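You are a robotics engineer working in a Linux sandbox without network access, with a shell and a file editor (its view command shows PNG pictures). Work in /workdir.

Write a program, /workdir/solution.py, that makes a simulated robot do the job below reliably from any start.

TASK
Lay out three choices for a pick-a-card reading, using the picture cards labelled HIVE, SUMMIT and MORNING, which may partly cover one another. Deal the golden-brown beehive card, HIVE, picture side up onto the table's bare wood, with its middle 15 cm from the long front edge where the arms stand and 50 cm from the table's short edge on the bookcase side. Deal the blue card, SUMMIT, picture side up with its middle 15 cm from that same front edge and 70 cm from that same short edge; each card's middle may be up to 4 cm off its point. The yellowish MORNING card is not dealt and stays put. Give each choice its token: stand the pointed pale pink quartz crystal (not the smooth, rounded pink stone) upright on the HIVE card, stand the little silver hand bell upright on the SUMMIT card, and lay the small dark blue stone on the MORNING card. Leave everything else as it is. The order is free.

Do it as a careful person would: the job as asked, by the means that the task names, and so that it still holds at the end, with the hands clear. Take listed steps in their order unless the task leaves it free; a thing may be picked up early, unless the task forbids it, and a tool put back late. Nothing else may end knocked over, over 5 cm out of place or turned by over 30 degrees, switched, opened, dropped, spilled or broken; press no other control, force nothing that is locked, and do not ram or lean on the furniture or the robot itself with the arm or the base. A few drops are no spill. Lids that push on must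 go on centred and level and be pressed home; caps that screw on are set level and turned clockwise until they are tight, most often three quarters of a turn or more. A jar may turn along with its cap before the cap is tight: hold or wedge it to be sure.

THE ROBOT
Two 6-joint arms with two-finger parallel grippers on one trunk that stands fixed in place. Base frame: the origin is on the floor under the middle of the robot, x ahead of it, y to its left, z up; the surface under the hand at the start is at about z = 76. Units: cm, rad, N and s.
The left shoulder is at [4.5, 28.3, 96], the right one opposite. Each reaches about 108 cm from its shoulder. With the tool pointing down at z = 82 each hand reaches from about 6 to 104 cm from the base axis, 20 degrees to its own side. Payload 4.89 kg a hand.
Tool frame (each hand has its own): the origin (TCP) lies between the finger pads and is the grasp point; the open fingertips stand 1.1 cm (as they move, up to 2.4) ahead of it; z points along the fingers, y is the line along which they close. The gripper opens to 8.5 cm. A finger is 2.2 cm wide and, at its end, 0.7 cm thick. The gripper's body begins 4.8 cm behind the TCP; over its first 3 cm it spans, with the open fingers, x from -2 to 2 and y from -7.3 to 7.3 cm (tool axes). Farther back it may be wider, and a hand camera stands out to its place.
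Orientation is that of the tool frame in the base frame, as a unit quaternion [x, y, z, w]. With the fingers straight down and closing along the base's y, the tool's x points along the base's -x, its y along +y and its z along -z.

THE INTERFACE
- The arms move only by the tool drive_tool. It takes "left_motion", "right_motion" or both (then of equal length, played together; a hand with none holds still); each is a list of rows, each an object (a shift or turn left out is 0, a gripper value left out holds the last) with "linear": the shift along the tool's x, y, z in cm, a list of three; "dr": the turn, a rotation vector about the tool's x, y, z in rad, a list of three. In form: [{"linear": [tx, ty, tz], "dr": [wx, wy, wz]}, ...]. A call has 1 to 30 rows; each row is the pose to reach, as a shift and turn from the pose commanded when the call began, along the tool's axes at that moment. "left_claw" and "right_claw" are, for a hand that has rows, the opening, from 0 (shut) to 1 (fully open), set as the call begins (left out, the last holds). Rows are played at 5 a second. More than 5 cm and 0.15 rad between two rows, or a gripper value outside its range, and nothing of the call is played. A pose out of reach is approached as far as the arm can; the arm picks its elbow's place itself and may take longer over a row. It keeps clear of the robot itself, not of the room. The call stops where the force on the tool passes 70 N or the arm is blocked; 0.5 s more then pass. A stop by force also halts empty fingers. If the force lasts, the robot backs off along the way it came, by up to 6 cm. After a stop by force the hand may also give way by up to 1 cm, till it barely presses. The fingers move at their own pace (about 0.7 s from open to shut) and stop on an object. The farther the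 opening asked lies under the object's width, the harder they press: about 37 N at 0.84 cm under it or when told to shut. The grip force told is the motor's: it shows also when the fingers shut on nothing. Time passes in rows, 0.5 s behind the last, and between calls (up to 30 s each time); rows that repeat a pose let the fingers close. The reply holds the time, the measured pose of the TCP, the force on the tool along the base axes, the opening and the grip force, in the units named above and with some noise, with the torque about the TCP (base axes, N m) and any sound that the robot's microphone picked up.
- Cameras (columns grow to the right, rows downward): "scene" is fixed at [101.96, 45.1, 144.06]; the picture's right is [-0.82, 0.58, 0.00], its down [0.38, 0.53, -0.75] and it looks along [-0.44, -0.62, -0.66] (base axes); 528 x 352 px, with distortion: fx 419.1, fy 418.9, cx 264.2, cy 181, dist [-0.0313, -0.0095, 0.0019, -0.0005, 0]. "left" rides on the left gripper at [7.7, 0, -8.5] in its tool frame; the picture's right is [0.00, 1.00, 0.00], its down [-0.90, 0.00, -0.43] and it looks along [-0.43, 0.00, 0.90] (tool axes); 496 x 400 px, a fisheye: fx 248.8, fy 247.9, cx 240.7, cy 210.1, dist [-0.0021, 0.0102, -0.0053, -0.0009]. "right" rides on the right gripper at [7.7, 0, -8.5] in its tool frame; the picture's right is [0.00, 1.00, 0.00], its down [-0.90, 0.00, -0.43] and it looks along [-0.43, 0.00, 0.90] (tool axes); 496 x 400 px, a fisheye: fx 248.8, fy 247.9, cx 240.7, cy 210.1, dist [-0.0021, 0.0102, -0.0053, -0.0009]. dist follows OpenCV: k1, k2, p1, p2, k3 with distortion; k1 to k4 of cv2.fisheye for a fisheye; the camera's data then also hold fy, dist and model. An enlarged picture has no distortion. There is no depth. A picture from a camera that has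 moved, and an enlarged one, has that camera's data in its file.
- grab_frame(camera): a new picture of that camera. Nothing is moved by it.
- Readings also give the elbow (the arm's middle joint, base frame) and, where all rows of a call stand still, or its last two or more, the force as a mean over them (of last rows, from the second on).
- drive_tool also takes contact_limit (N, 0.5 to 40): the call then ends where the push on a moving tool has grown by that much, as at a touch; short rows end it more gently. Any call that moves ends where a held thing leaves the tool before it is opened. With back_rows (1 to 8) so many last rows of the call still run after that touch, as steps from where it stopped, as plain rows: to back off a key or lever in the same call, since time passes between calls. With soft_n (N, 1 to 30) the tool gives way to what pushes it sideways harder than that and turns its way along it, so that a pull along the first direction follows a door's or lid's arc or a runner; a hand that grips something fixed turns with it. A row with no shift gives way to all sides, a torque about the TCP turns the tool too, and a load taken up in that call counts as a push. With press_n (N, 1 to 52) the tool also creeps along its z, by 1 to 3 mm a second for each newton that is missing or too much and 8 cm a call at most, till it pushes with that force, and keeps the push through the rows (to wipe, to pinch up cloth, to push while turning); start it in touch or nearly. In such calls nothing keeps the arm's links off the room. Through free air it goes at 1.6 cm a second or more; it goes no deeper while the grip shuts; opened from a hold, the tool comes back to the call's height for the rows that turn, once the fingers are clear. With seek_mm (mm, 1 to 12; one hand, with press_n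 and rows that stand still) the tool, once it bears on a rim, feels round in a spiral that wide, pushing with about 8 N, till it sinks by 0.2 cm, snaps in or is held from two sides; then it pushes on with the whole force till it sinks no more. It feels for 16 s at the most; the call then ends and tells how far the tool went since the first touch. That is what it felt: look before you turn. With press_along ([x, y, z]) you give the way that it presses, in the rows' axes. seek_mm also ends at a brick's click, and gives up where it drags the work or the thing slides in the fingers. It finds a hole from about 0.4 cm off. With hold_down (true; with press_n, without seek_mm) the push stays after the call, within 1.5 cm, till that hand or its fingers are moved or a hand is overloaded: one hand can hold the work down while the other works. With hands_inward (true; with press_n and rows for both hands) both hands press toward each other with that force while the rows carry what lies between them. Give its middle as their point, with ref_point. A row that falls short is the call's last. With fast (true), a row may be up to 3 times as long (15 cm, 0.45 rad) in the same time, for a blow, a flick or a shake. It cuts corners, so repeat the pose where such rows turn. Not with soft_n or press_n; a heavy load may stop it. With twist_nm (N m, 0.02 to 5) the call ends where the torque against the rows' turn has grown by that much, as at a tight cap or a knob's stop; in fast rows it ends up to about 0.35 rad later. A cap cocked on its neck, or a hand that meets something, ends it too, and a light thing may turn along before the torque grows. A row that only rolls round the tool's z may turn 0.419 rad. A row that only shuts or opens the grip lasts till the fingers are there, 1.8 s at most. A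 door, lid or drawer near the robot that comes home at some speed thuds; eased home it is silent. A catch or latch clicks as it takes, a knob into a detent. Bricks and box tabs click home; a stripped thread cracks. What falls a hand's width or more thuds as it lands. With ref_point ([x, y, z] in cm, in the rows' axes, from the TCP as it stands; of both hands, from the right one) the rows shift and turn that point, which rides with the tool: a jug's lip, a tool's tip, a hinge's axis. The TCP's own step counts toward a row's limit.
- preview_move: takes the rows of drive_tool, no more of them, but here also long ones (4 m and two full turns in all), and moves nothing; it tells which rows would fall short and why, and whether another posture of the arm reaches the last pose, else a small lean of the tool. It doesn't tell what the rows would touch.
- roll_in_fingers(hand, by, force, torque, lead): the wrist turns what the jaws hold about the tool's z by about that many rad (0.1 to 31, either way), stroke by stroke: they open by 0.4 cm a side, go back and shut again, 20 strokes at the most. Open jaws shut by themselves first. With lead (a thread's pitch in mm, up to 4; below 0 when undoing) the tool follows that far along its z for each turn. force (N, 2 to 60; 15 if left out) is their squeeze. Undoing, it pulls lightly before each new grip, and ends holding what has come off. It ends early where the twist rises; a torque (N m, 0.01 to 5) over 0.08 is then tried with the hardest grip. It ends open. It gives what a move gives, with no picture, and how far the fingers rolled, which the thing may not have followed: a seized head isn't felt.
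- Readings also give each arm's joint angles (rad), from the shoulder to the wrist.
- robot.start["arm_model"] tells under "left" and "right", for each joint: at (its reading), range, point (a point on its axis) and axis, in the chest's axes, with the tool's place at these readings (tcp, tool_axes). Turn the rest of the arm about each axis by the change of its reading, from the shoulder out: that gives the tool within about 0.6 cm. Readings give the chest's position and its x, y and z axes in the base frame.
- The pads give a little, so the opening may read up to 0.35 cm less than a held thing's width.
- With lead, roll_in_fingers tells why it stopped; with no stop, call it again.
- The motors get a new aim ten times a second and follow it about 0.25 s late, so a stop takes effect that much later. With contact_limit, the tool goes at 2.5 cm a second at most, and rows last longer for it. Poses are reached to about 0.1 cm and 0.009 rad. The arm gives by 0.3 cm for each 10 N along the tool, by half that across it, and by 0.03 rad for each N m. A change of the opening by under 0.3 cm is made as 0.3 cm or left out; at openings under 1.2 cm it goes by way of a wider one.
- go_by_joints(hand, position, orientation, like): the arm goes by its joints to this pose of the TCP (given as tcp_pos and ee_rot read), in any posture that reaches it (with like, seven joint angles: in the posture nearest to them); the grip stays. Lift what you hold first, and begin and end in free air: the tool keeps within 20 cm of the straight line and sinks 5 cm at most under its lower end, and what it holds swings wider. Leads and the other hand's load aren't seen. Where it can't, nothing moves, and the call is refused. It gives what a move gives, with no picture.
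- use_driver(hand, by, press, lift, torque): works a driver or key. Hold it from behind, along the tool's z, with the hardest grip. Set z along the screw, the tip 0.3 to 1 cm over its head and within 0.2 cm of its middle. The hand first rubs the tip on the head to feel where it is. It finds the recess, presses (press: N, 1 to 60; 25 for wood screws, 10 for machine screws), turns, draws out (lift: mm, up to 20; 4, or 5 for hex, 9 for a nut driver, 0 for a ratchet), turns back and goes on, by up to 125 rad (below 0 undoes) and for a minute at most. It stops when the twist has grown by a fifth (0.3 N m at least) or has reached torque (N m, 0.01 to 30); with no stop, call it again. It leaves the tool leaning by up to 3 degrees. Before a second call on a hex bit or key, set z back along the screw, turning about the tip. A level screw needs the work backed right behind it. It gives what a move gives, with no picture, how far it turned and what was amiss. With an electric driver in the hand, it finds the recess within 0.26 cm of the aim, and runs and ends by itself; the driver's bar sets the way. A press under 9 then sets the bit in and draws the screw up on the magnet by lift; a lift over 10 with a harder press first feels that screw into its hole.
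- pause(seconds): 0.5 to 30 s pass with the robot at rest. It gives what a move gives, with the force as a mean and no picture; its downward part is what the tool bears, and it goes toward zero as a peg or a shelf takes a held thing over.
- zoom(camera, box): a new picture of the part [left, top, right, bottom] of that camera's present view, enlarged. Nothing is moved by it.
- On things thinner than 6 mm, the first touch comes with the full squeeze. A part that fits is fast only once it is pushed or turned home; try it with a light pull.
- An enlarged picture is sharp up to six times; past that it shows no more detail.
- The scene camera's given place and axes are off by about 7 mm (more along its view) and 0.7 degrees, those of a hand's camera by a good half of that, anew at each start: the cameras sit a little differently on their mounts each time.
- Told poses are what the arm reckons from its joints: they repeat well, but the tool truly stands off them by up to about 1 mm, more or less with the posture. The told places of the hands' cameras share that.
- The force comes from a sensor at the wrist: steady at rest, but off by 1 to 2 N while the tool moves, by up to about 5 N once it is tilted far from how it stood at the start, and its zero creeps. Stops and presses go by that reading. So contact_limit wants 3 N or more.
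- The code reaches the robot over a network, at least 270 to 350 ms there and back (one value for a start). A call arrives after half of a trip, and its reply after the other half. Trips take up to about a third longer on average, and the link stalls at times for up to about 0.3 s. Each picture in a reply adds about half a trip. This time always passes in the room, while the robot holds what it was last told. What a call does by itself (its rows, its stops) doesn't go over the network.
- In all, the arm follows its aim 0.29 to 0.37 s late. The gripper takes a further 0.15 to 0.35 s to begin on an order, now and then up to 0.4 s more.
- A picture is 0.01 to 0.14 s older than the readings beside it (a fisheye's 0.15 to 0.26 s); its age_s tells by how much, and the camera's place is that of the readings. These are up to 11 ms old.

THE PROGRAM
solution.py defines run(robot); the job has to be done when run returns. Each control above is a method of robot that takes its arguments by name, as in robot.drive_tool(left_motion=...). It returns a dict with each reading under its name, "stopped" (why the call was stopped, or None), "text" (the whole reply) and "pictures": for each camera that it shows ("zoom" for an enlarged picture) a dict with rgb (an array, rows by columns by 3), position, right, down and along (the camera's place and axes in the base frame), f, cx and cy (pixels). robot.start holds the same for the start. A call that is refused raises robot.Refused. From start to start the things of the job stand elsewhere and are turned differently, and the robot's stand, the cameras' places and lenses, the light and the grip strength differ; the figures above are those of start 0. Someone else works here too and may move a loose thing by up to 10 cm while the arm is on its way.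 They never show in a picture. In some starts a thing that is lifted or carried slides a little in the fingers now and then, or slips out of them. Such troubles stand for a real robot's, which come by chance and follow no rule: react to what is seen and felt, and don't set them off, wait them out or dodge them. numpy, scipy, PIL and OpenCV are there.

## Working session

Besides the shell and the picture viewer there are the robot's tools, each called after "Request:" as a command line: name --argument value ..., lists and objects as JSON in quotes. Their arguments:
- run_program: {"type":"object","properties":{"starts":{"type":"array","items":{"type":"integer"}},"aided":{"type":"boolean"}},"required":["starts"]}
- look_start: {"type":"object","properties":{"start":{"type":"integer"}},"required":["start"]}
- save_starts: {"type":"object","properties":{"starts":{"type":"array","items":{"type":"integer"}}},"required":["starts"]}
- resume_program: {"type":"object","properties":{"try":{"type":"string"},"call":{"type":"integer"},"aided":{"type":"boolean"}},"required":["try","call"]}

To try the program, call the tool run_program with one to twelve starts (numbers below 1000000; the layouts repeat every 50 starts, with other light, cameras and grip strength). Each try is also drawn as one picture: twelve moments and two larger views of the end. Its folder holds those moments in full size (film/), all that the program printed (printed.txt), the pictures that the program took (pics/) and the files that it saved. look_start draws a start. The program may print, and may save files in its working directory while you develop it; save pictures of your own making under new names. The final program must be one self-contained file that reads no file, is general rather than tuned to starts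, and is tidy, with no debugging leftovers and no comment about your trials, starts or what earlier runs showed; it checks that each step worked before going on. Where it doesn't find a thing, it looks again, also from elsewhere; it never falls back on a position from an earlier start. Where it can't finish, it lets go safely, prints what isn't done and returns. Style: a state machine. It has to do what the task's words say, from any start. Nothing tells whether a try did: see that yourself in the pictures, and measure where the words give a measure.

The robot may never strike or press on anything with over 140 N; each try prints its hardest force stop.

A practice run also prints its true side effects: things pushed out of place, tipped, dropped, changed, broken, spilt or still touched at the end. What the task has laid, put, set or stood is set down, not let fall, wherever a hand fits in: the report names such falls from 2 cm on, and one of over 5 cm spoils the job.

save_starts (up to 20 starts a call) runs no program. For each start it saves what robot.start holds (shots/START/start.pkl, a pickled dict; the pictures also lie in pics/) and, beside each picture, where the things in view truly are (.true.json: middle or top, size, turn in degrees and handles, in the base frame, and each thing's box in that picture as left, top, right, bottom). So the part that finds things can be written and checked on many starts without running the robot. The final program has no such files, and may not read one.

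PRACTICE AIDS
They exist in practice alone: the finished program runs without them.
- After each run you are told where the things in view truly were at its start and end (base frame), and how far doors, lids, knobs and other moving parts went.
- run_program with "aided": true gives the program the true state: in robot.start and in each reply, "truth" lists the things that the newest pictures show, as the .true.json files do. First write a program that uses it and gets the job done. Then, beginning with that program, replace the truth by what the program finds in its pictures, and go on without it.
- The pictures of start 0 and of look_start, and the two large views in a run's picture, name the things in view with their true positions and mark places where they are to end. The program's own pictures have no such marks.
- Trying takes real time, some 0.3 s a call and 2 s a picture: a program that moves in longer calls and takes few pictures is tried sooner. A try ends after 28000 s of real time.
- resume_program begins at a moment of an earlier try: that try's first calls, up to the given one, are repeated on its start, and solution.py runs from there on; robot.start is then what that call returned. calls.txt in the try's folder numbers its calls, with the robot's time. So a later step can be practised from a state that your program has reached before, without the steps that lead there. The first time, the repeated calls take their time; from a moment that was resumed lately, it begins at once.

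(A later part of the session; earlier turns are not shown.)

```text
truly, at the end (base frame, cm): hive card middle [45.3, 24.9, 76.1], its own corners [[38.8, 30.5, 76.0], [37.7, 20.9, 76.0], [51.8, 19.2, 76.0], [52.9, 28.9, 76.0]], 100% lying open; bare table edge top [43.5, 5.0, 76.0], turned -90.0 degrees; summit card middle [45.3, 4.8, 76.0], its own corners [[39.0, 10.6, 76.0], [42.2, -3.2, 76.0], [51.6, -1.1, 76.0], [48.4, 12.8, 76.0]], 100% lying open; quartz crystal middle [74.6, -14.5, 77.9], turned 21.0 degrees; hand bell middle [45.3, 4.8, 78.8], turned -68.0 degrees; blue stone middle [82.1, 10.0, 76.9], turned 23.0 degrees; morning card middle [82.0, 10.1, 76.0], its own corners [[74.1, 13.6, 76.0], [75.9, 4.0, 76.1], [89.9, 6.6, 76.0], [88.1, 16.1, 76.0]], 100% lying open; pink stone middle [68.0, 59.9, 77.0], turned -74.0 degrees; renewal card middle [66.9, 59.9, 76.2], its own corners [[60.2, 65.3, 76.1], [59.5, 55.6, 76.1], [73.6, 54.5, 76.1], [74.4, 64.2, 76.1]], 100% lying open; marbled listen card middle [67.5, -51.5, 76.1], its own corners [[59.9, -47.4, 76.0], [60.9, -57.1, 76.0], [75.1, -55.6, 76.0], [74.0, -45.9, 76.0]], 100% lying open; purple stone middle [67.5, 46.0, 77.0], turned 145.0 degrees; shelter card middle [66.4, 46.1, 76.2], its own corners [[59.0, 50.5, 76.1], [59.6, 40.8, 76.1], [73.8, 41.7, 76.1], [73.2, 51.4, 76.1]], 100% lying open; rain card middle [66.5, 45.9, 76.1], its own corners [[59.1, 50.3, 76.1], [59.7, 40.6, 76.1], [73.9, 41.6, 76.1], [73.2, 51.3, 76.1]], 100% lying open; trust card middle [67.0, -37.6, 76.9], its own corners [[59.8, -32.9, 76.8], [60.0, -42.6, 76.8], [74.2, -42.3, 76.9], [74.0, -32.6, 76.9]], 100% lying open; moss card middle [67.0, -37.5, 76.8], its own corners [[59.8, -32.8, 76.8], [60.0, -42.5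, 76.8], [74.2, -42.2, 76.8], [74.0, -32.5, 76.8]], 100% lying open; ember card middle [66.9, -37.5, 76.5], its own corners [[59.7, -32.8, 76.4], [59.9, -42.4, 76.4], [74.1, -42.2, 76.5], [73.9, -32.5, 76.4]], 100% lying open
truly, parts that move: lighter trigger slides from 0 (shut) to 9 (open) mm: -0 at the start, -0 to -0 on the way, -0 at the end; card box lid turns from 0 (shut) to 105 (open) degrees: -0 at the start, -0 to -0 on the way, -0 at the end
CARRY_TOKEN: the quartz crystal slipped
CHECK: the quartz crystal was not found
CHECK: the quartz crystal was not found
CHECK: the quartz crystal was not found
Not done, or not seen to be: find the quartz crystal; put the quartz crystal on the HIVE card.

start 705: the program ran to its end; ended at 710 s after 248 calls; force stops 0; side effects: none; picture: runs/027_start705/film.png
truly, at the start (base frame, cm): hive card middle [79.6, 8.1, 76.8], its own corners [[71.4, 10.7, 77.1], [74.2, 1.5, 76.3], [87.8, 5.5, 76.4], [85.0, 14.8, 77.1]], 100% lying open; bare table edge top [43.5, 0.0, 76.0], turned -90.0 degrees; summit card middle [80.9, 7.3, 76.6], its own corners [[74.9, 13.5, 77.2], [77.3, -0.5, 76.1], [86.9, 1.2, 76.1], [84.4, 15.1, 77.1]], 100% lying open; quartz crystal middle [69.5, -19.8, 77.5], turned 45.0 degrees; hand bell middle [80.0, -10.1, 78.8], turned 162.0 degrees; blue stone middle [39.3, -42.2, 76.8], turned -17.0 degrees; morning card middle [82.0, 5.1, 76.1], its own corners [[74.1, 8.6, 76.0], [75.9, -1.0, 76.1], [89.8, 1.6, 76.0], [88.1, 11.1, 76.0]], 100% lying open; marbled begin card middle [66.4, -4.1, 76.1], its own corners [[60.5, 2.1, 76.0], [58.4, -7.4, 76.0], [72.3, -10.4, 76.0], [74.3, -0.9, 76.1]], 100% lying open; trust card middle [67.0, -42.6, 76.9], its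 own corners [[59.8, -37.9, 76.8], [60.0, -47.6, 76.8], [74.2, -47.3, 76.9], [74.0, -37.6, 76.9]], 100% lying open; moss card middle [67.0, -42.5, 76.8], its own corners [[59.8, -37.8, 76.8], [60.0, -47.5, 76.8], [74.2, -47.2, 76.8], [74.0, -37.5, 76.8]], 100% lying open; orchard card middle [67.0, -42.5, 76.7], its own corners [[59.8, -37.8, 76.7], [60.0, -47.5, 76.7], [74.2, -47.2, 76.7], [74.0, -37.5, 76.7]], 100% lying open; nest card middle [67.0, -42.5, 76.5], its own corners [[59.8, -37.8, 76.5], [60.0, -47.5, 76.5], [74.2, -47.2, 76.5], [74.0, -37.5, 76.5]], 100% lying open; ember card middle [66.9, -42.5, 76.5], its own corners [[59.7, -37.8, 76.4], [59.9, -47.4, 76.4], [74.1, -47.2, 76.5], [73.9, -37.5, 76.4]], 100% lying open; frost card middle [67.0, -42.5, 76.3], its own corners [[59.8, -37.7, 76.2], [60.0, -47.4, 76.2], [74.2, -47.2, 76.2], [74.0, -37.5, 76.2]], 100% lying open; marbled breathe card middle [69.4, -2.7, 76.0], its own corners [[61.7, 1.1, 76.0], [63.1, -8.5, 76.0], [77.1, -6.5, 76.0], [75.7, 3.1, 76.0]], 100% lying open; purple stone middle [67.5, 41.0, 77.0], turned 145.0 degrees
truly, at the end (base frame, cm): hive card middle [45.2, 19.9, 76.0], its own corners [[38.6, 25.3, 76.0], [37.7, 15.7, 76.0], [51.8, 14.4, 76.0], [52.7, 24.0, 76.0]], 100% lying open; bare table edge top [43.5, 0.0, 76.0], turned -90.0 degrees; summit card middle [45.2, -0.2, 76.0], its own corners [[37.2, 2.9, 76.0], [45.2, -8.8, 76.0], [53.2, -3.3, 76.0], [45.1, 8.4, 76.0]], 100% lying open; quartz crystal middle [45.1, 20.0, 77.6], turned 74.0 degrees; hand bell middle [45.0, -0.1, 78.8], turned 110.0 degrees; blue stone middle [82.0, 5.2, 76.9], turned 23.0 degrees; morning card middle [82.0, 5.1, 76.0], its own corners [[74.1, 8.6, 76.0], [75.9, -1.0, 76.1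], [89.8, 1.6, 76.0], [88.1, 11.1, 76.0]], 100% lying open; pink stone middle [68.0, 54.9, 77.0], turned -74.0 degrees; renewal card middle [66.9, 54.9, 76.2], its own corners [[60.2, 60.3, 76.1], [59.5, 50.6, 76.1], [73.6, 49.5, 76.1], [74.4, 59.2, 76.1]], 100% lying open; bloom card middle [67.0, 54.9, 76.1], its own corners [[60.3, 60.3, 76.1], [59.5, 50.7, 76.1], [73.7, 49.5, 76.1], [74.5, 59.2, 76.1]], 100% lying open; marbled listen card middle [67.5, -56.5, 76.1], its own corners [[59.9, -52.4, 76.0], [60.9, -62.1, 76.0], [75.1, -60.6, 76.0], [74.0, -50.9, 76.0]], 100% lying open; trust card middle [67.0, -42.6, 76.9], its own corners [[59.8, -37.9, 76.8], [60.0, -47.6, 76.8], [74.2, -47.3, 76.9], [74.0, -37.6, 76.9]], 100% lying open; moss card middle [67.0, -42.5, 76.8], its own corners [[59.8, -37.8, 76.8], [60.0, -47.5, 76.8], [74.2, -47.2, 76.8], [74.0, -37.5, 76.8]], 100% lying open; purple stone middle [67.5, 41.0, 77.0], turned 145.0 degrees; shelter card middle [66.4, 41.1, 76.2], its own corners [[59.0, 45.5, 76.1], [59.6, 35.8, 76.1], [73.8, 36.7, 76.1], [73.2, 46.4, 76.1]], 100% lying open; rain card middle [66.5, 40.9, 76.1], its own corners [[59.1, 45.3, 76.1], [59.7, 35.6, 76.1], [73.9, 36.6, 76.1], [73.2, 46.3, 76.1]], 100% lying open
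truly, parts that move: lighter trigger slides from 0 (shut) to 9 (open) mm: -0 at the start, -0 to -0 on the way, -0 at the end
The reading is laid out.

start 808: the program ran to its end; ended at 706 s after 254 calls; force stops 0; side effects: none; picture: runs/027_start808/film.png
truly, at the start (base frame, cm): hive card middle [84.6, 8.1, 76.8], its own corners [[76.4, 10.7, 77.1], [79.2, 1.5, 76.3], [92.8, 5.5, 76.4], [90.0, 14.8, 77.1]], 100% lying open; bare table edge top [48.5, 0.0, 76.0], turned -90.0 degrees; summit card middle [85.9, 7.3, 76.6], its own corners [[79.9, 13.5, 77.2], [82.3, -0.5, 76.1], [91.9, 1.2, 76.1], [89.4, 15.1, 77.1]], 100% lying open; quartz crystal middle [90.4, -34.7, 77.5], turned 79.0 degrees; hand bell middle [72.2, -14.2, 78.8], turned -159.0 degrees; blue stone middle [53.0, -11.0, 76.8], turned -53.0 degrees; morning card middle [87.0, 5.1, 76.1], its own corners [[79.1, 8.6, 76.0], [80.9, -1.0, 76.1], [94.8, 1.6, 76.0], [93.1, 11.1, 76.0]], 100% lying open; bottle cap middle [90.1, 21.4, 83.5], turned -70.0 degrees; purple stone middle [72.5, 41.0, 77.0], turned 145.0 degrees; rain card middle [71.5, 40.9, 76.1], its own corners [[64.1, 45.3, 76.1], [64.7, 35.6, 76.1], [78.9, 36.6, 76.1], [78.2, 46.3, 76.1]], 100% lying open; shelter card middle [71.4, 41.1, 76.2], its own corners [[64.0, 45.5, 76.1], [64.6, 35.8, 76.1], [78.8, 36.7, 76.1], [78.2, 46.4, 76.1]], 100% lying open; bottle cap middle [92.2, 15.0, 83.5], turned -56.0 degrees; jasper chip middle [86.7, 19.7, 76.3], turned -70.0 degrees; mint oil bottle middle [90.1, 21.4, 80.0], turned -70.0 degrees; white tealight middle [87.5, 33.0, 76.7], turned -90.0 degrees; green stone middle [87.7, 14.6, 76.4], turned -52.0 degrees
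truly, at the end (base frame, cm): hive card middle [50.2, 19.7, 76.0], its own corners [[42.0, 22.3, 76.0], [44.8, 13.0, 76.0], [58.4, 17.2, 76.0], [55.5, 26.4, 76.0]], 100% lying open; bare table edge top [48.5, 0.0, 76.0], turned -90.0 degrees; summit card middle [50.3, -0.1, 76.0], its own corners [[43.8, 5.6, 76.0], [47.3, -8.2, 76.0], [56.7, -5.8, 76.0], [53.3, 7.9, 76.0]], 100% lying open; quartz crystal middle [50.1, 19.6, 77.6], turned 41.0 degrees; hand bell middle [50.3, -0.2, 78.8], turned -174.0 degrees; blue stone middle [87.1, 4.9, 76.9], turned -141.0 degrees; morning card middle [87.0, 5.1, 76.0], its own corners [[79.1, 8.6, 76.0], [80.8, -0.9, 76.1], [94.8, 1.6, 76.0], [93.1, 11.1, 76.0]], 100% lying open; renewal card middle [71.9, 54.9, 76.2], its own corners [[65.2, 60.3, 76.1], [64.5, 50.6, 76.1], [78.6, 49.5, 76.1], [79.4, 59.2, 76.1]], 100% lying open; bloom card middle [72.0, 54.9, 76.1], its own corners [[65.3, 60.3, 76.1], [64.5, 50.7, 76.1], [78.7, 49.5, 76.1], [79.5, 59.2, 76.1]], 100% lying open; pink stone middle [73.0, 54.9, 77.0], turned -74.0 degrees; marbled listen card middle [72.5, -56.5, 76.1], its own corners [[64.9, -52.4, 76.0], [65.9, -62.1, 76.0], [80.1, -60.6, 76.0], [79.0, -51.0, 76.0]], 100% lying open; trust card middle [72.0, -42.6, 76.9], its own corners [[64.8, -37.9, 76.8], [65.0, -47.6, 76.8], [79.2, -47.3, 76.9], [79.0, -37.6, 76.9]], 100% lying open; moss card middle [72.0, -42.5, 76.8], its own corners [[64.8, -37.8, 76.8], [65.0, -47.5, 76.8], [79.2, -47.2, 76.8], [79.0, -37.5, 76.8]], 100% lying open; shelter card middle [71.4, 41.1, 76.2], its own corners [[64.0, 45.5, 76.1], [64.6, 35.8, 76.1], [78.8, 36.7, 76.1], [78.2, 46.4, 76.1]], 100% lying open; purple stone middle [72.5, 41.0, 77.0], turned 145.0 degrees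; rain card middle [71.5, 40.9, 76.1], its own corners [[64.1, 45.3, 76.1], [64.7, 35.6, 76.1], [78.9, 36.6, 76.1], [78.2, 46.3, 76.1]], 100% lying open
truly, parts that move: lighter trigger slides from 0 (shut) to 9 (open) mm: -0 at the start, -0 to -0 on the way, -0 at the end
PICK_TOKEN: the fingers met something on their way to the quartz crystal
The reading is laid out.

start 909: the program ran to its end; ended at 724 s after 253 calls; force stops 0; side effects: none; picture: runs/027_start909/film.png
truly, at the start (base frame, cm): hive card middle [79.6, 8.1, 76.8], its own corners [[71.4, 10.7, 77.1], [74.2, 1.5, 76.3], [87.8, 5.5, 76.4], [85.0, 14.8, 77.1]], 100% lying open; bare table edge top [43.5, 0.0, 76.0], turned -90.0 degrees; summit card middle [80.9, 7.3, 76.6], its own corners [[74.9, 13.5, 77.2], [77.3, -0.5, 76.1], [86.9, 1.2, 76.1], [84.4, 15.1, 77.1]], 100% lying open; quartz crystal middle [75.5, -19.3, 77.5], turned 55.0 degrees; hand bell middle [85.7, -28.5, 78.8], turned 86.0 degrees; blue stone middle [47.6, -3.9, 76.8], turned 59.0 degrees; morning card middle [82.0, 5.1, 76.1], its own corners [[74.1, 8.6, 76.0], [75.9, -1.0, 76.1], [89.8, 1.6, 76.0], [88.1, 11.1, 76.0]], 100% lying open; trust card middle [67.0, -42.6, 76.9], its own corners [[59.8, -37.9, 76.8], [60.0, -47.6, 76.8], [74.2, -47.3, 76.9], [74.0, -37.6, 76.9]], 100% lying open; moss card middle [67.0, -42.5, 76.8], its own corners [[59.8, -37.8, 76.8], [60.0, -47.5, 76.8], [74.2, -47.2, 76.8], [74.0, -37.5, 76.8]], 100% lying open; gate card middle [67.0, -42.5, 76.7], its own corners [[59.9, -37.8, 76.6], [60.0, -47.5, 76.6], [74.2, -47.3, 76.6], [74.1, -37.6, 76.6]], 100% lying open; nest card middle [67.0, -42.5, 76.5], its own corners [[59.8, -37.8, 76.5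], [60.0, -47.5, 76.5], [74.2, -47.2, 76.5], [74.0, -37.5, 76.5]], 100% lying open; ember card middle [66.9, -42.5, 76.5], its own corners [[59.7, -37.8, 76.4], [59.9, -47.4, 76.4], [74.1, -47.2, 76.5], [73.9, -37.5, 76.4]], 100% lying open; frost card middle [67.0, -42.5, 76.3], its own corners [[59.8, -37.7, 76.2], [60.0, -47.4, 76.2], [74.2, -47.2, 76.2], [74.0, -37.5, 76.2]], 100% lying open; harvest card middle [67.0, -42.5, 76.1], its own corners [[59.8, -37.8, 76.1], [60.0, -47.5, 76.1], [74.2, -47.2, 76.1], [74.0, -37.5, 76.1]], 100% lying open; lighter trigger middle [80.4, -38.5, 76.9], slid to -0.0 (shut 0.0, open 0.9); candle lighter middle [80.6, -41.3, 76.9], turned -90.0 degrees
truly, at the end (base frame, cm): hive card middle [45.4, 19.6, 76.0], its own corners [[37.5, 23.1, 76.0], [39.3, 13.6, 76.0], [53.3, 16.2, 76.0], [51.5, 25.7, 76.0]], 100% lying open; bare table edge top [43.5, 0.0, 76.0], turned -90.0 degrees; summit card middle [45.2, -0.2, 76.0], its own corners [[38.6, 5.2, 76.0], [42.6, -8.4, 76.0], [51.9, -5.6, 76.0], [47.9, 8.0, 76.0]], 100% lying open; quartz crystal middle [45.1, 19.5, 77.6], turned 77.0 degrees; hand bell middle [45.2, -0.3, 78.8], turned 87.0 degrees; blue stone middle [82.0, 5.0, 76.9], turned 37.0 degrees; morning card middle [82.0, 5.1, 76.0], its own corners [[74.1, 8.6, 76.0], [75.9, -1.0, 76.1], [89.9, 1.6, 76.0], [88.1, 11.1, 76.0]], 100% lying open; marbled listen card middle [67.5, -56.5, 76.1], its own corners [[59.9, -52.4, 76.0], [60.9, -62.1, 76.0], [75.1, -60.6, 76.0], [74.0, -50.9, 76.0]], 100% lying open; pink stone middle [68.0, 54.9, 77.0], turned -74.0 degrees; renewal card middle [66.9, 54.9, 76.2], its own corners [[60.2, 60.3, 76.1], [59.5, 50.6, 76.1], [73.6, 49.5, 76.1], [74.4, 59.2, 76.1]], 100%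 lying open; bloom card middle [67.0, 54.9, 76.1], its own corners [[60.3, 60.3, 76.1], [59.5, 50.7, 76.1], [73.7, 49.5, 76.1], [74.5, 59.2, 76.1]], 100% lying open; trust card middle [67.0, -42.6, 76.9], its own corners [[59.8, -37.9, 76.8], [60.0, -47.6, 76.8], [74.2, -47.3, 76.9], [74.0, -37.6, 76.9]], 100% lying open; moss card middle [67.0, -42.5, 76.8], its own corners [[59.8, -37.8, 76.8], [60.0, -47.5, 76.8], [74.2, -47.2, 76.8], [74.0, -37.5, 76.8]], 100% lying open; gate card middle [67.0, -42.5, 76.7], its own corners [[59.9, -37.8, 76.6], [60.0, -47.5, 76.6], [74.2, -47.3, 76.6], [74.1, -37.6, 76.6]], 100% lying open; nest card middle [67.0, -42.5, 76.5], its own corners [[59.8, -37.8, 76.5], [60.0, -47.5, 76.5], [74.2, -47.2, 76.5], [74.0, -37.5, 76.5]], 100% lying open; frost card middle [67.0, -42.5, 76.3], its own corners [[59.8, -37.7, 76.2], [60.0, -47.4, 76.2], [74.2, -47.2, 76.2], [74.0, -37.5, 76.2]], 100% lying open
truly, parts that move: lighter trigger slides from 0 (shut) to 9 (open) mm: -0 at the start, -0 to -0 on the way, -0 at the end
The reading is laid out.

start 1013: the program ran to its end; ended at 702 s after 246 calls; force stops 0; side effects: none; picture: runs/027_start1013/film.png
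truly, at the start (base frame, cm): hive card middle [89.6, 8.1, 76.8], its own corners [[81.4, 10.7, 77.1], [84.2, 1.5, 76.3], [97.8, 5.5, 76.4], [95.0, 14.8, 77.1]], 100% lying open; bare table edge top [53.5, 0.0, 76.0], turned -90.0 degrees; summit card middle [90.9, 7.3, 76.6], its own corners [[84.9, 13.5, 77.2], [87.3, -0.5, 76.1], [96.9, 1.2, 76.1], [94.4, 15.1, 77.1]], 100% lying open; quartz crystal middle [103.2, -32.4, 77.5], turned -14.0 degrees; hand bell middle [85.9, -19.9, 78.8], turned -90.0 degrees; blue stone middle [55.5, -9.0, 76.8], turned -92.0 degrees; morning card middle [92.0, 5.1, 76.1], its own corners [[84.1, 8.6, 76.0], [85.9, -1.0, 76.1], [99.8, 1.6, 76.0], [98.1, 11.1, 76.0]], 100% lying open; purple stone middle [77.5, 41.0, 77.0], turned 145.0 degrees; shelter card middle [76.4, 41.1, 76.2], its own corners [[69.0, 45.5, 76.1], [69.6, 35.8, 76.1], [83.8, 36.7, 76.1], [83.2, 46.4, 76.1]], 100% lying open; rain card middle [76.5, 40.9, 76.1], its own corners [[69.1, 45.3, 76.1], [69.7, 35.6, 76.1], [83.9, 36.6, 76.1], [83.2, 46.3, 76.1]], 100% lying open; trust card middle [77.0, -42.6, 76.9], its own corners [[69.8, -37.9, 76.8], [70.0, -47.6, 76.8], [84.2, -47.3, 76.9], [84.0, -37.6, 76.9]], 100% lying open; moss card middle [77.0, -42.5, 76.8], its own corners [[69.8, -37.8, 76.8], [70.0, -47.5, 76.8], [84.2, -47.2, 76.8], [84.0, -37.5, 76.8]], 100% lying open; orchard card middle [77.0, -42.5, 76.7], its own corners [[69.8, -37.8, 76.7], [70.0, -47.5, 76.7], [84.2, -47.2, 76.7], [84.0, -37.5, 76.7]], 100% lying open; ember card middle [76.9, -42.5, 76.5], its own corners [[69.7, -37.8, 76.4], [69.9, -47.5, 76.4], [84.1, -47.2, 76.5], [83.9, -37.5, 76.4]], 100% lying open; frost card middle [77.0, -42.5, 76.3], its own corners [[69.8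, -37.7, 76.2], [70.0, -47.4, 76.2], [84.2, -47.2, 76.2], [84.0, -37.5, 76.2]], 100% lying open; pink stone middle [78.0, 54.9, 77.0], turned -74.0 degrees
truly, at the end (base frame, cm): hive card middle [55.1, 19.8, 76.0], its own corners [[46.8, 22.1, 76.0], [49.9, 12.9, 76.0], [63.3, 17.4, 76.0], [60.3, 26.6, 76.0]], 100% lying open; bare table edge top [53.5, 0.0, 76.0], turned -90.0 degrees; summit card middle [55.0, -0.3, 76.0], its own corners [[48.9, 5.8, 76.0], [51.5, -8.1, 76.0], [61.1, -6.4, 76.0], [58.5, 7.6, 76.0]], 100% lying open; quartz crystal middle [55.1, 19.7, 77.6], turned 56.0 degrees; hand bell middle [55.1, -0.2, 78.8], turned -67.0 degrees; blue stone middle [91.9, 5.4, 76.9], turned -138.0 degrees; morning card middle [91.9, 5.1, 76.0], its own corners [[84.1, 8.7, 76.0], [85.6, -0.9, 76.1], [99.7, 1.4, 76.0], [98.1, 11.0, 76.0]], 100% lying open; renewal card middle [76.9, 54.9, 76.2], its own corners [[70.2, 60.3, 76.1], [69.5, 50.6, 76.1], [83.6, 49.5, 76.1], [84.4, 59.2, 76.1]], 100% lying open; bloom card middle [77.0, 54.9, 76.1], its own corners [[70.3, 60.3, 76.1], [69.5, 50.7, 76.1], [83.7, 49.5, 76.1], [84.5, 59.2, 76.1]], 100% lying open; pink stone middle [78.0, 54.9, 77.0], turned -74.0 degrees; marbled listen card middle [77.5, -56.5, 76.1], its own corners [[69.9, -52.4, 76.0], [70.9, -62.1, 76.0], [85.1, -60.6, 76.0], [84.0, -51.0, 76.0]], 100% lying open
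truly, parts that move: lighter trigger slides from 0 (shut) to 9 (open) mm: -0 at the start, -0 to -0 on the way, -0 at the end
The reading is laid out.

start 1125: the program ran to its end; ended at 712 s after 248 calls; force stops 0; side effects: none; picture: runs/027_start1125/film.png
truly, at the start (base frame, cm): hive card middle [89.6, 8.1, 76.8], its own corners [[81.4, 10.7, 77.1], [84.2, 1.5, 76.3], [97.8, 5.5, 76.4], [95.0, 14.8, 77.1]], 100% lying open; bare table edge top [53.5, 0.0, 76.0], turned -90.0 degrees; summit card middle [90.9, 7.3, 76.6], its own corners [[84.9, 13.5, 77.2], [87.3, -0.5, 76.1], [96.9, 1.2, 76.1], [94.4, 15.1, 77.1]], 100% lying open; quartz crystal middle [90.1, -11.9, 77.5], turned -123.0 degrees; hand bell middle [84.3, -22.6, 78.8], turned -97.0 degrees; blue stone middle [62.6, -20.4, 76.8], turned 124.0 degrees; morning card middle [92.0, 5.1, 76.1], its own corners [[84.1, 8.6, 76.0], [85.9, -1.0, 76.1], [99.8, 1.6, 76.0], [98.1, 11.1, 76.0]], 100% lying open; trust card middle [77.0, -42.6, 76.9], its own corners [[69.8, -37.9, 76.8], [70.0, -47.6, 76.8], [84.2, -47.3, 76.9], [84.0, -37.6, 76.9]], 100% lying open; moss card middle [77.0, -42.5, 76.8], its own corners [[69.8, -37.8, 76.8], [70.0, -47.5, 76.8], [84.2, -47.2, 76.8], [84.0, -37.5, 76.8]], 100% lying open; breeze card middle [77.0, -42.5, 76.8], its own corners [[69.7, -37.9, 76.7], [70.0, -47.6, 76.7], [84.2, -47.2, 76.7], [83.9, -37.5, 76.7]], 100% lying open; gate card middle [77.0, -42.5, 76.7], its own corners [[69.9, -37.8, 76.6], [70.0, -47.5, 76.6], [84.2, -47.3, 76.6], [84.1, -37.6, 76.6]], 100% lying open; tide card middle [77.0, -42.5, 76.6], its own corners [[69.8, -37.8, 76.6], [70.0, -47.5, 76.6], [84.2, -47.2, 76.6], [84.0, -37.5,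 76.6]], 100% lying open; nest card middle [77.0, -42.5, 76.5], its own corners [[69.8, -37.8, 76.5], [70.0, -47.5, 76.5], [84.2, -47.2, 76.5], [84.0, -37.5, 76.5]], 100% lying open; ember card middle [76.9, -42.5, 76.5], its own corners [[69.7, -37.8, 76.4], [69.9, -47.5, 76.4], [84.1, -47.2, 76.5], [83.9, -37.5, 76.4]], 100% lying open; frost card middle [77.0, -42.5, 76.3], its own corners [[69.8, -37.7, 76.2], [70.0, -47.4, 76.2], [84.2, -47.2, 76.2], [84.0, -37.5, 76.2]], 100% lying open; seed card middle [77.0, -42.5, 76.2], its own corners [[69.8, -37.8, 76.2], [70.0, -47.5, 76.2], [84.2, -47.3, 76.2], [84.0, -37.6, 76.2]], 100% lying open
truly, at the end (base frame, cm): hive card middle [55.2, 19.6, 76.0], its own corners [[48.4, 24.8, 76.0], [47.9, 15.1, 76.0], [62.0, 14.4, 76.0], [62.6, 24.1, 76.0]], 100% lying open; bare table edge top [53.5, 0.0, 76.0], turned -90.0 degrees; summit card middle [55.1, -0.4, 76.0], its own corners [[47.5, 3.7, 76.0], [54.1, -8.9, 76.0], [62.7, -4.4, 76.0], [56.1, 8.2, 76.0]], 100% lying open; quartz crystal middle [55.2, 19.8, 77.6], turned -149.0 degrees; hand bell middle [55.1, -0.2, 78.8], turned -69.0 degrees; blue stone middle [92.2, 5.6, 76.9], turned -161.0 degrees; morning card middle [92.0, 5.1, 76.0], its own corners [[84.2, 8.6, 76.0], [85.9, -1.0, 76.1], [99.9, 1.5, 76.0], [98.1, 11.1, 76.0]], 100% lying open; renewal card middle [76.9, 54.9, 76.2], its own corners [[70.2, 60.3, 76.1], [69.5, 50.6, 76.1], [83.6, 49.5, 76.1], [84.4, 59.2, 76.1]], 100% lying open; bloom card middle [77.0, 54.9, 76.1], its own corners [[70.3, 60.3, 76.1], [69.5, 50.7, 76.1], [83.7, 49.5, 76.1], [84.5, 59.2, 76.1]], 100% lying open; thaw card middle [77.0, 54.9, 76.0], its own corners [[70.3, 60.4, 76.0], [69.5, 50.7, 76.0], [83.7,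 49.5, 76.0], [84.5, 59.2, 76.0]], 100% lying open; marbled listen card middle [77.5, -56.5, 76.1], its own corners [[69.9, -52.4, 76.0], [70.9, -62.1, 76.0], [85.1, -60.6, 76.0], [84.0, -51.0, 76.0]], 100% lying open; pink stone middle [78.0, 54.9, 77.0], turned -74.0 degrees
truly, parts that move: lighter trigger slides from 0 (shut) to 9 (open) mm: -0 at the start, -0 to -0 on the way, -0 at the end
The reading is laid out.

start 1222: the program ran to its end; ended at 726 s after 256 calls; force stops 0; side effects: none; picture: runs/027_start1222/film.png
truly, at the start (base frame, cm): hive card middle [79.6, 8.1, 76.8], its own corners [[71.4, 10.7, 77.1], [74.2, 1.5, 76.3], [87.8, 5.5, 76.4], [85.0, 14.8, 77.1]], 100% lying open; bare table edge top [43.5, 0.0, 76.0], turned -90.0 degrees; summit card middle [80.9, 7.3, 76.6], its own corners [[74.9, 13.5, 77.2], [77.3, -0.5, 76.1], [86.9, 1.2, 76.1], [84.4, 15.1, 77.1]], 100% lying open; quartz crystal middle [88.9, -28.0, 77.5], turned 83.0 degrees; hand bell middle [93.6, -31.5, 78.8], turned 120.0 degrees; blue stone middle [37.4, -5.7, 76.8], turned 53.0 degrees; morning card middle [82.0, 5.1, 76.1], its own corners [[74.1, 8.6, 76.0], [75.9, -1.0, 76.1], [89.8, 1.6, 76.0], [88.1, 11.1, 76.0]], 100% lying open; bottle cap middle [85.1, 21.4, 83.5], turned -70.0 degrees; trust card middle [67.0, -42.6, 76.9], its own corners [[59.8, -37.9, 76.8], [60.0, -47.6, 76.8], [74.2, -47.3, 76.9], [74.0, -37.6, 76.9]], 100% lying open; moss card middle [67.0, -42.5, 76.8], its own corners [[59.8, -37.8, 76.8], [60.0, -47.5, 76.8], [74.2, -47.2, 76.8], [74.0, -37.5, 76.8]], 100% lying open; breeze card middle [67.0, -42.5, 76.8], its own corners [[59.7, -37.9, 76.7], [60.0, -47.6, 76.7], [74.2, -47.2, 76.7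], [73.9, -37.5, 76.7]], 100% lying open; orchard card middle [67.0, -42.5, 76.7], its own corners [[59.8, -37.8, 76.7], [60.0, -47.5, 76.7], [74.2, -47.2, 76.7], [74.0, -37.5, 76.7]], 100% lying open; gate card middle [67.0, -42.5, 76.7], its own corners [[59.9, -37.8, 76.6], [60.0, -47.5, 76.6], [74.2, -47.3, 76.6], [74.1, -37.6, 76.6]], 100% lying open; tide card middle [67.0, -42.5, 76.6], its own corners [[59.8, -37.8, 76.6], [60.0, -47.5, 76.6], [74.2, -47.2, 76.6], [74.0, -37.5, 76.6]], 100% lying open; nest card middle [67.0, -42.5, 76.5], its own corners [[59.8, -37.8, 76.5], [60.0, -47.5, 76.5], [74.2, -47.2, 76.5], [74.0, -37.5, 76.5]], 100% lying open; ember card middle [66.9, -42.5, 76.5], its own corners [[59.7, -37.8, 76.4], [59.9, -47.4, 76.4], [74.1, -47.2, 76.5], [73.9, -37.5, 76.4]], 100% lying open
truly, at the end (base frame, cm): hive card middle [45.4, 19.9, 76.0], its own corners [[37.1, 22.1, 76.0], [40.3, 12.9, 76.0], [53.7, 17.7, 76.0], [50.5, 26.8, 76.0]], 100% lying open; bare table edge top [43.5, 0.0, 76.0], turned -90.0 degrees; summit card middle [45.2, -0.1, 76.0], its own corners [[37.9, 4.4, 76.0], [43.7, -8.6, 76.0], [52.5, -4.6, 76.0], [46.7, 8.3, 76.0]], 100% lying open; quartz crystal middle [45.5, 20.2, 77.6], turned -127.0 degrees; hand bell middle [45.2, -0.1, 78.8], turned 179.0 degrees; blue stone middle [81.9, 5.2, 76.9], turned 34.0 degrees; morning card middle [82.0, 5.0, 76.0], its own corners [[74.2, 8.6, 76.0], [75.9, -1.0, 76.1], [89.9, 1.4, 76.0], [88.2, 11.0, 76.0]], 100% lying open; pink stone middle [68.0, 54.9, 77.0], turned -74.0 degrees; renewal card middle [66.9, 54.9, 76.2], its own corners [[60.2, 60.3, 76.1], [59.5, 50.6, 76.1], [73.6, 49.5, 76.1], [74.4, 59.2, 76.1]], 100% lying open; bloom card middle [67.0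, 54.9, 76.1], its own corners [[60.3, 60.3, 76.1], [59.5, 50.7, 76.1], [73.7, 49.5, 76.1], [74.5, 59.2, 76.1]], 100% lying open; marbled listen card middle [67.5, -56.5, 76.1], its own corners [[59.9, -52.4, 76.0], [60.9, -62.1, 76.0], [75.1, -60.6, 76.0], [74.0, -50.9, 76.0]], 100% lying open; thaw card middle [67.0, 54.9, 76.0], its own corners [[60.3, 60.4, 76.0], [59.5, 50.7, 76.0], [73.7, 49.5, 76.0], [74.5, 59.2, 76.0]], 100% lying open; trust card middle [67.0, -42.6, 76.9], its own corners [[59.8, -37.9, 76.8], [60.0, -47.6, 76.8], [74.2, -47.3, 76.9], [74.0, -37.6, 76.9]], 100% lying open; moss card middle [67.0, -42.5, 76.8], its own corners [[59.8, -37.8, 76.8], [60.0, -47.5, 76.8], [74.2, -47.2, 76.8], [74.0, -37.5, 76.8]], 100% lying open; frost card middle [67.0, -42.5, 76.3], its own corners [[59.8, -37.7, 76.2], [60.0, -47.4, 76.2], [74.2, -47.2, 76.2], [74.0, -37.5, 76.2]], 100% lying open; purple stone middle [67.5, 41.0, 77.0], turned 145.0 degrees
truly, parts that move: lighter trigger slides from 0 (shut) to 9 (open) mm: -0 at the start, -0 to -0 on the way, -0 at the end; card box lid turns from 0 (shut) to 105 (open) degrees: -0 at the start, -0 to -0 on the way, -0 at the end
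The reading is laid out.
```

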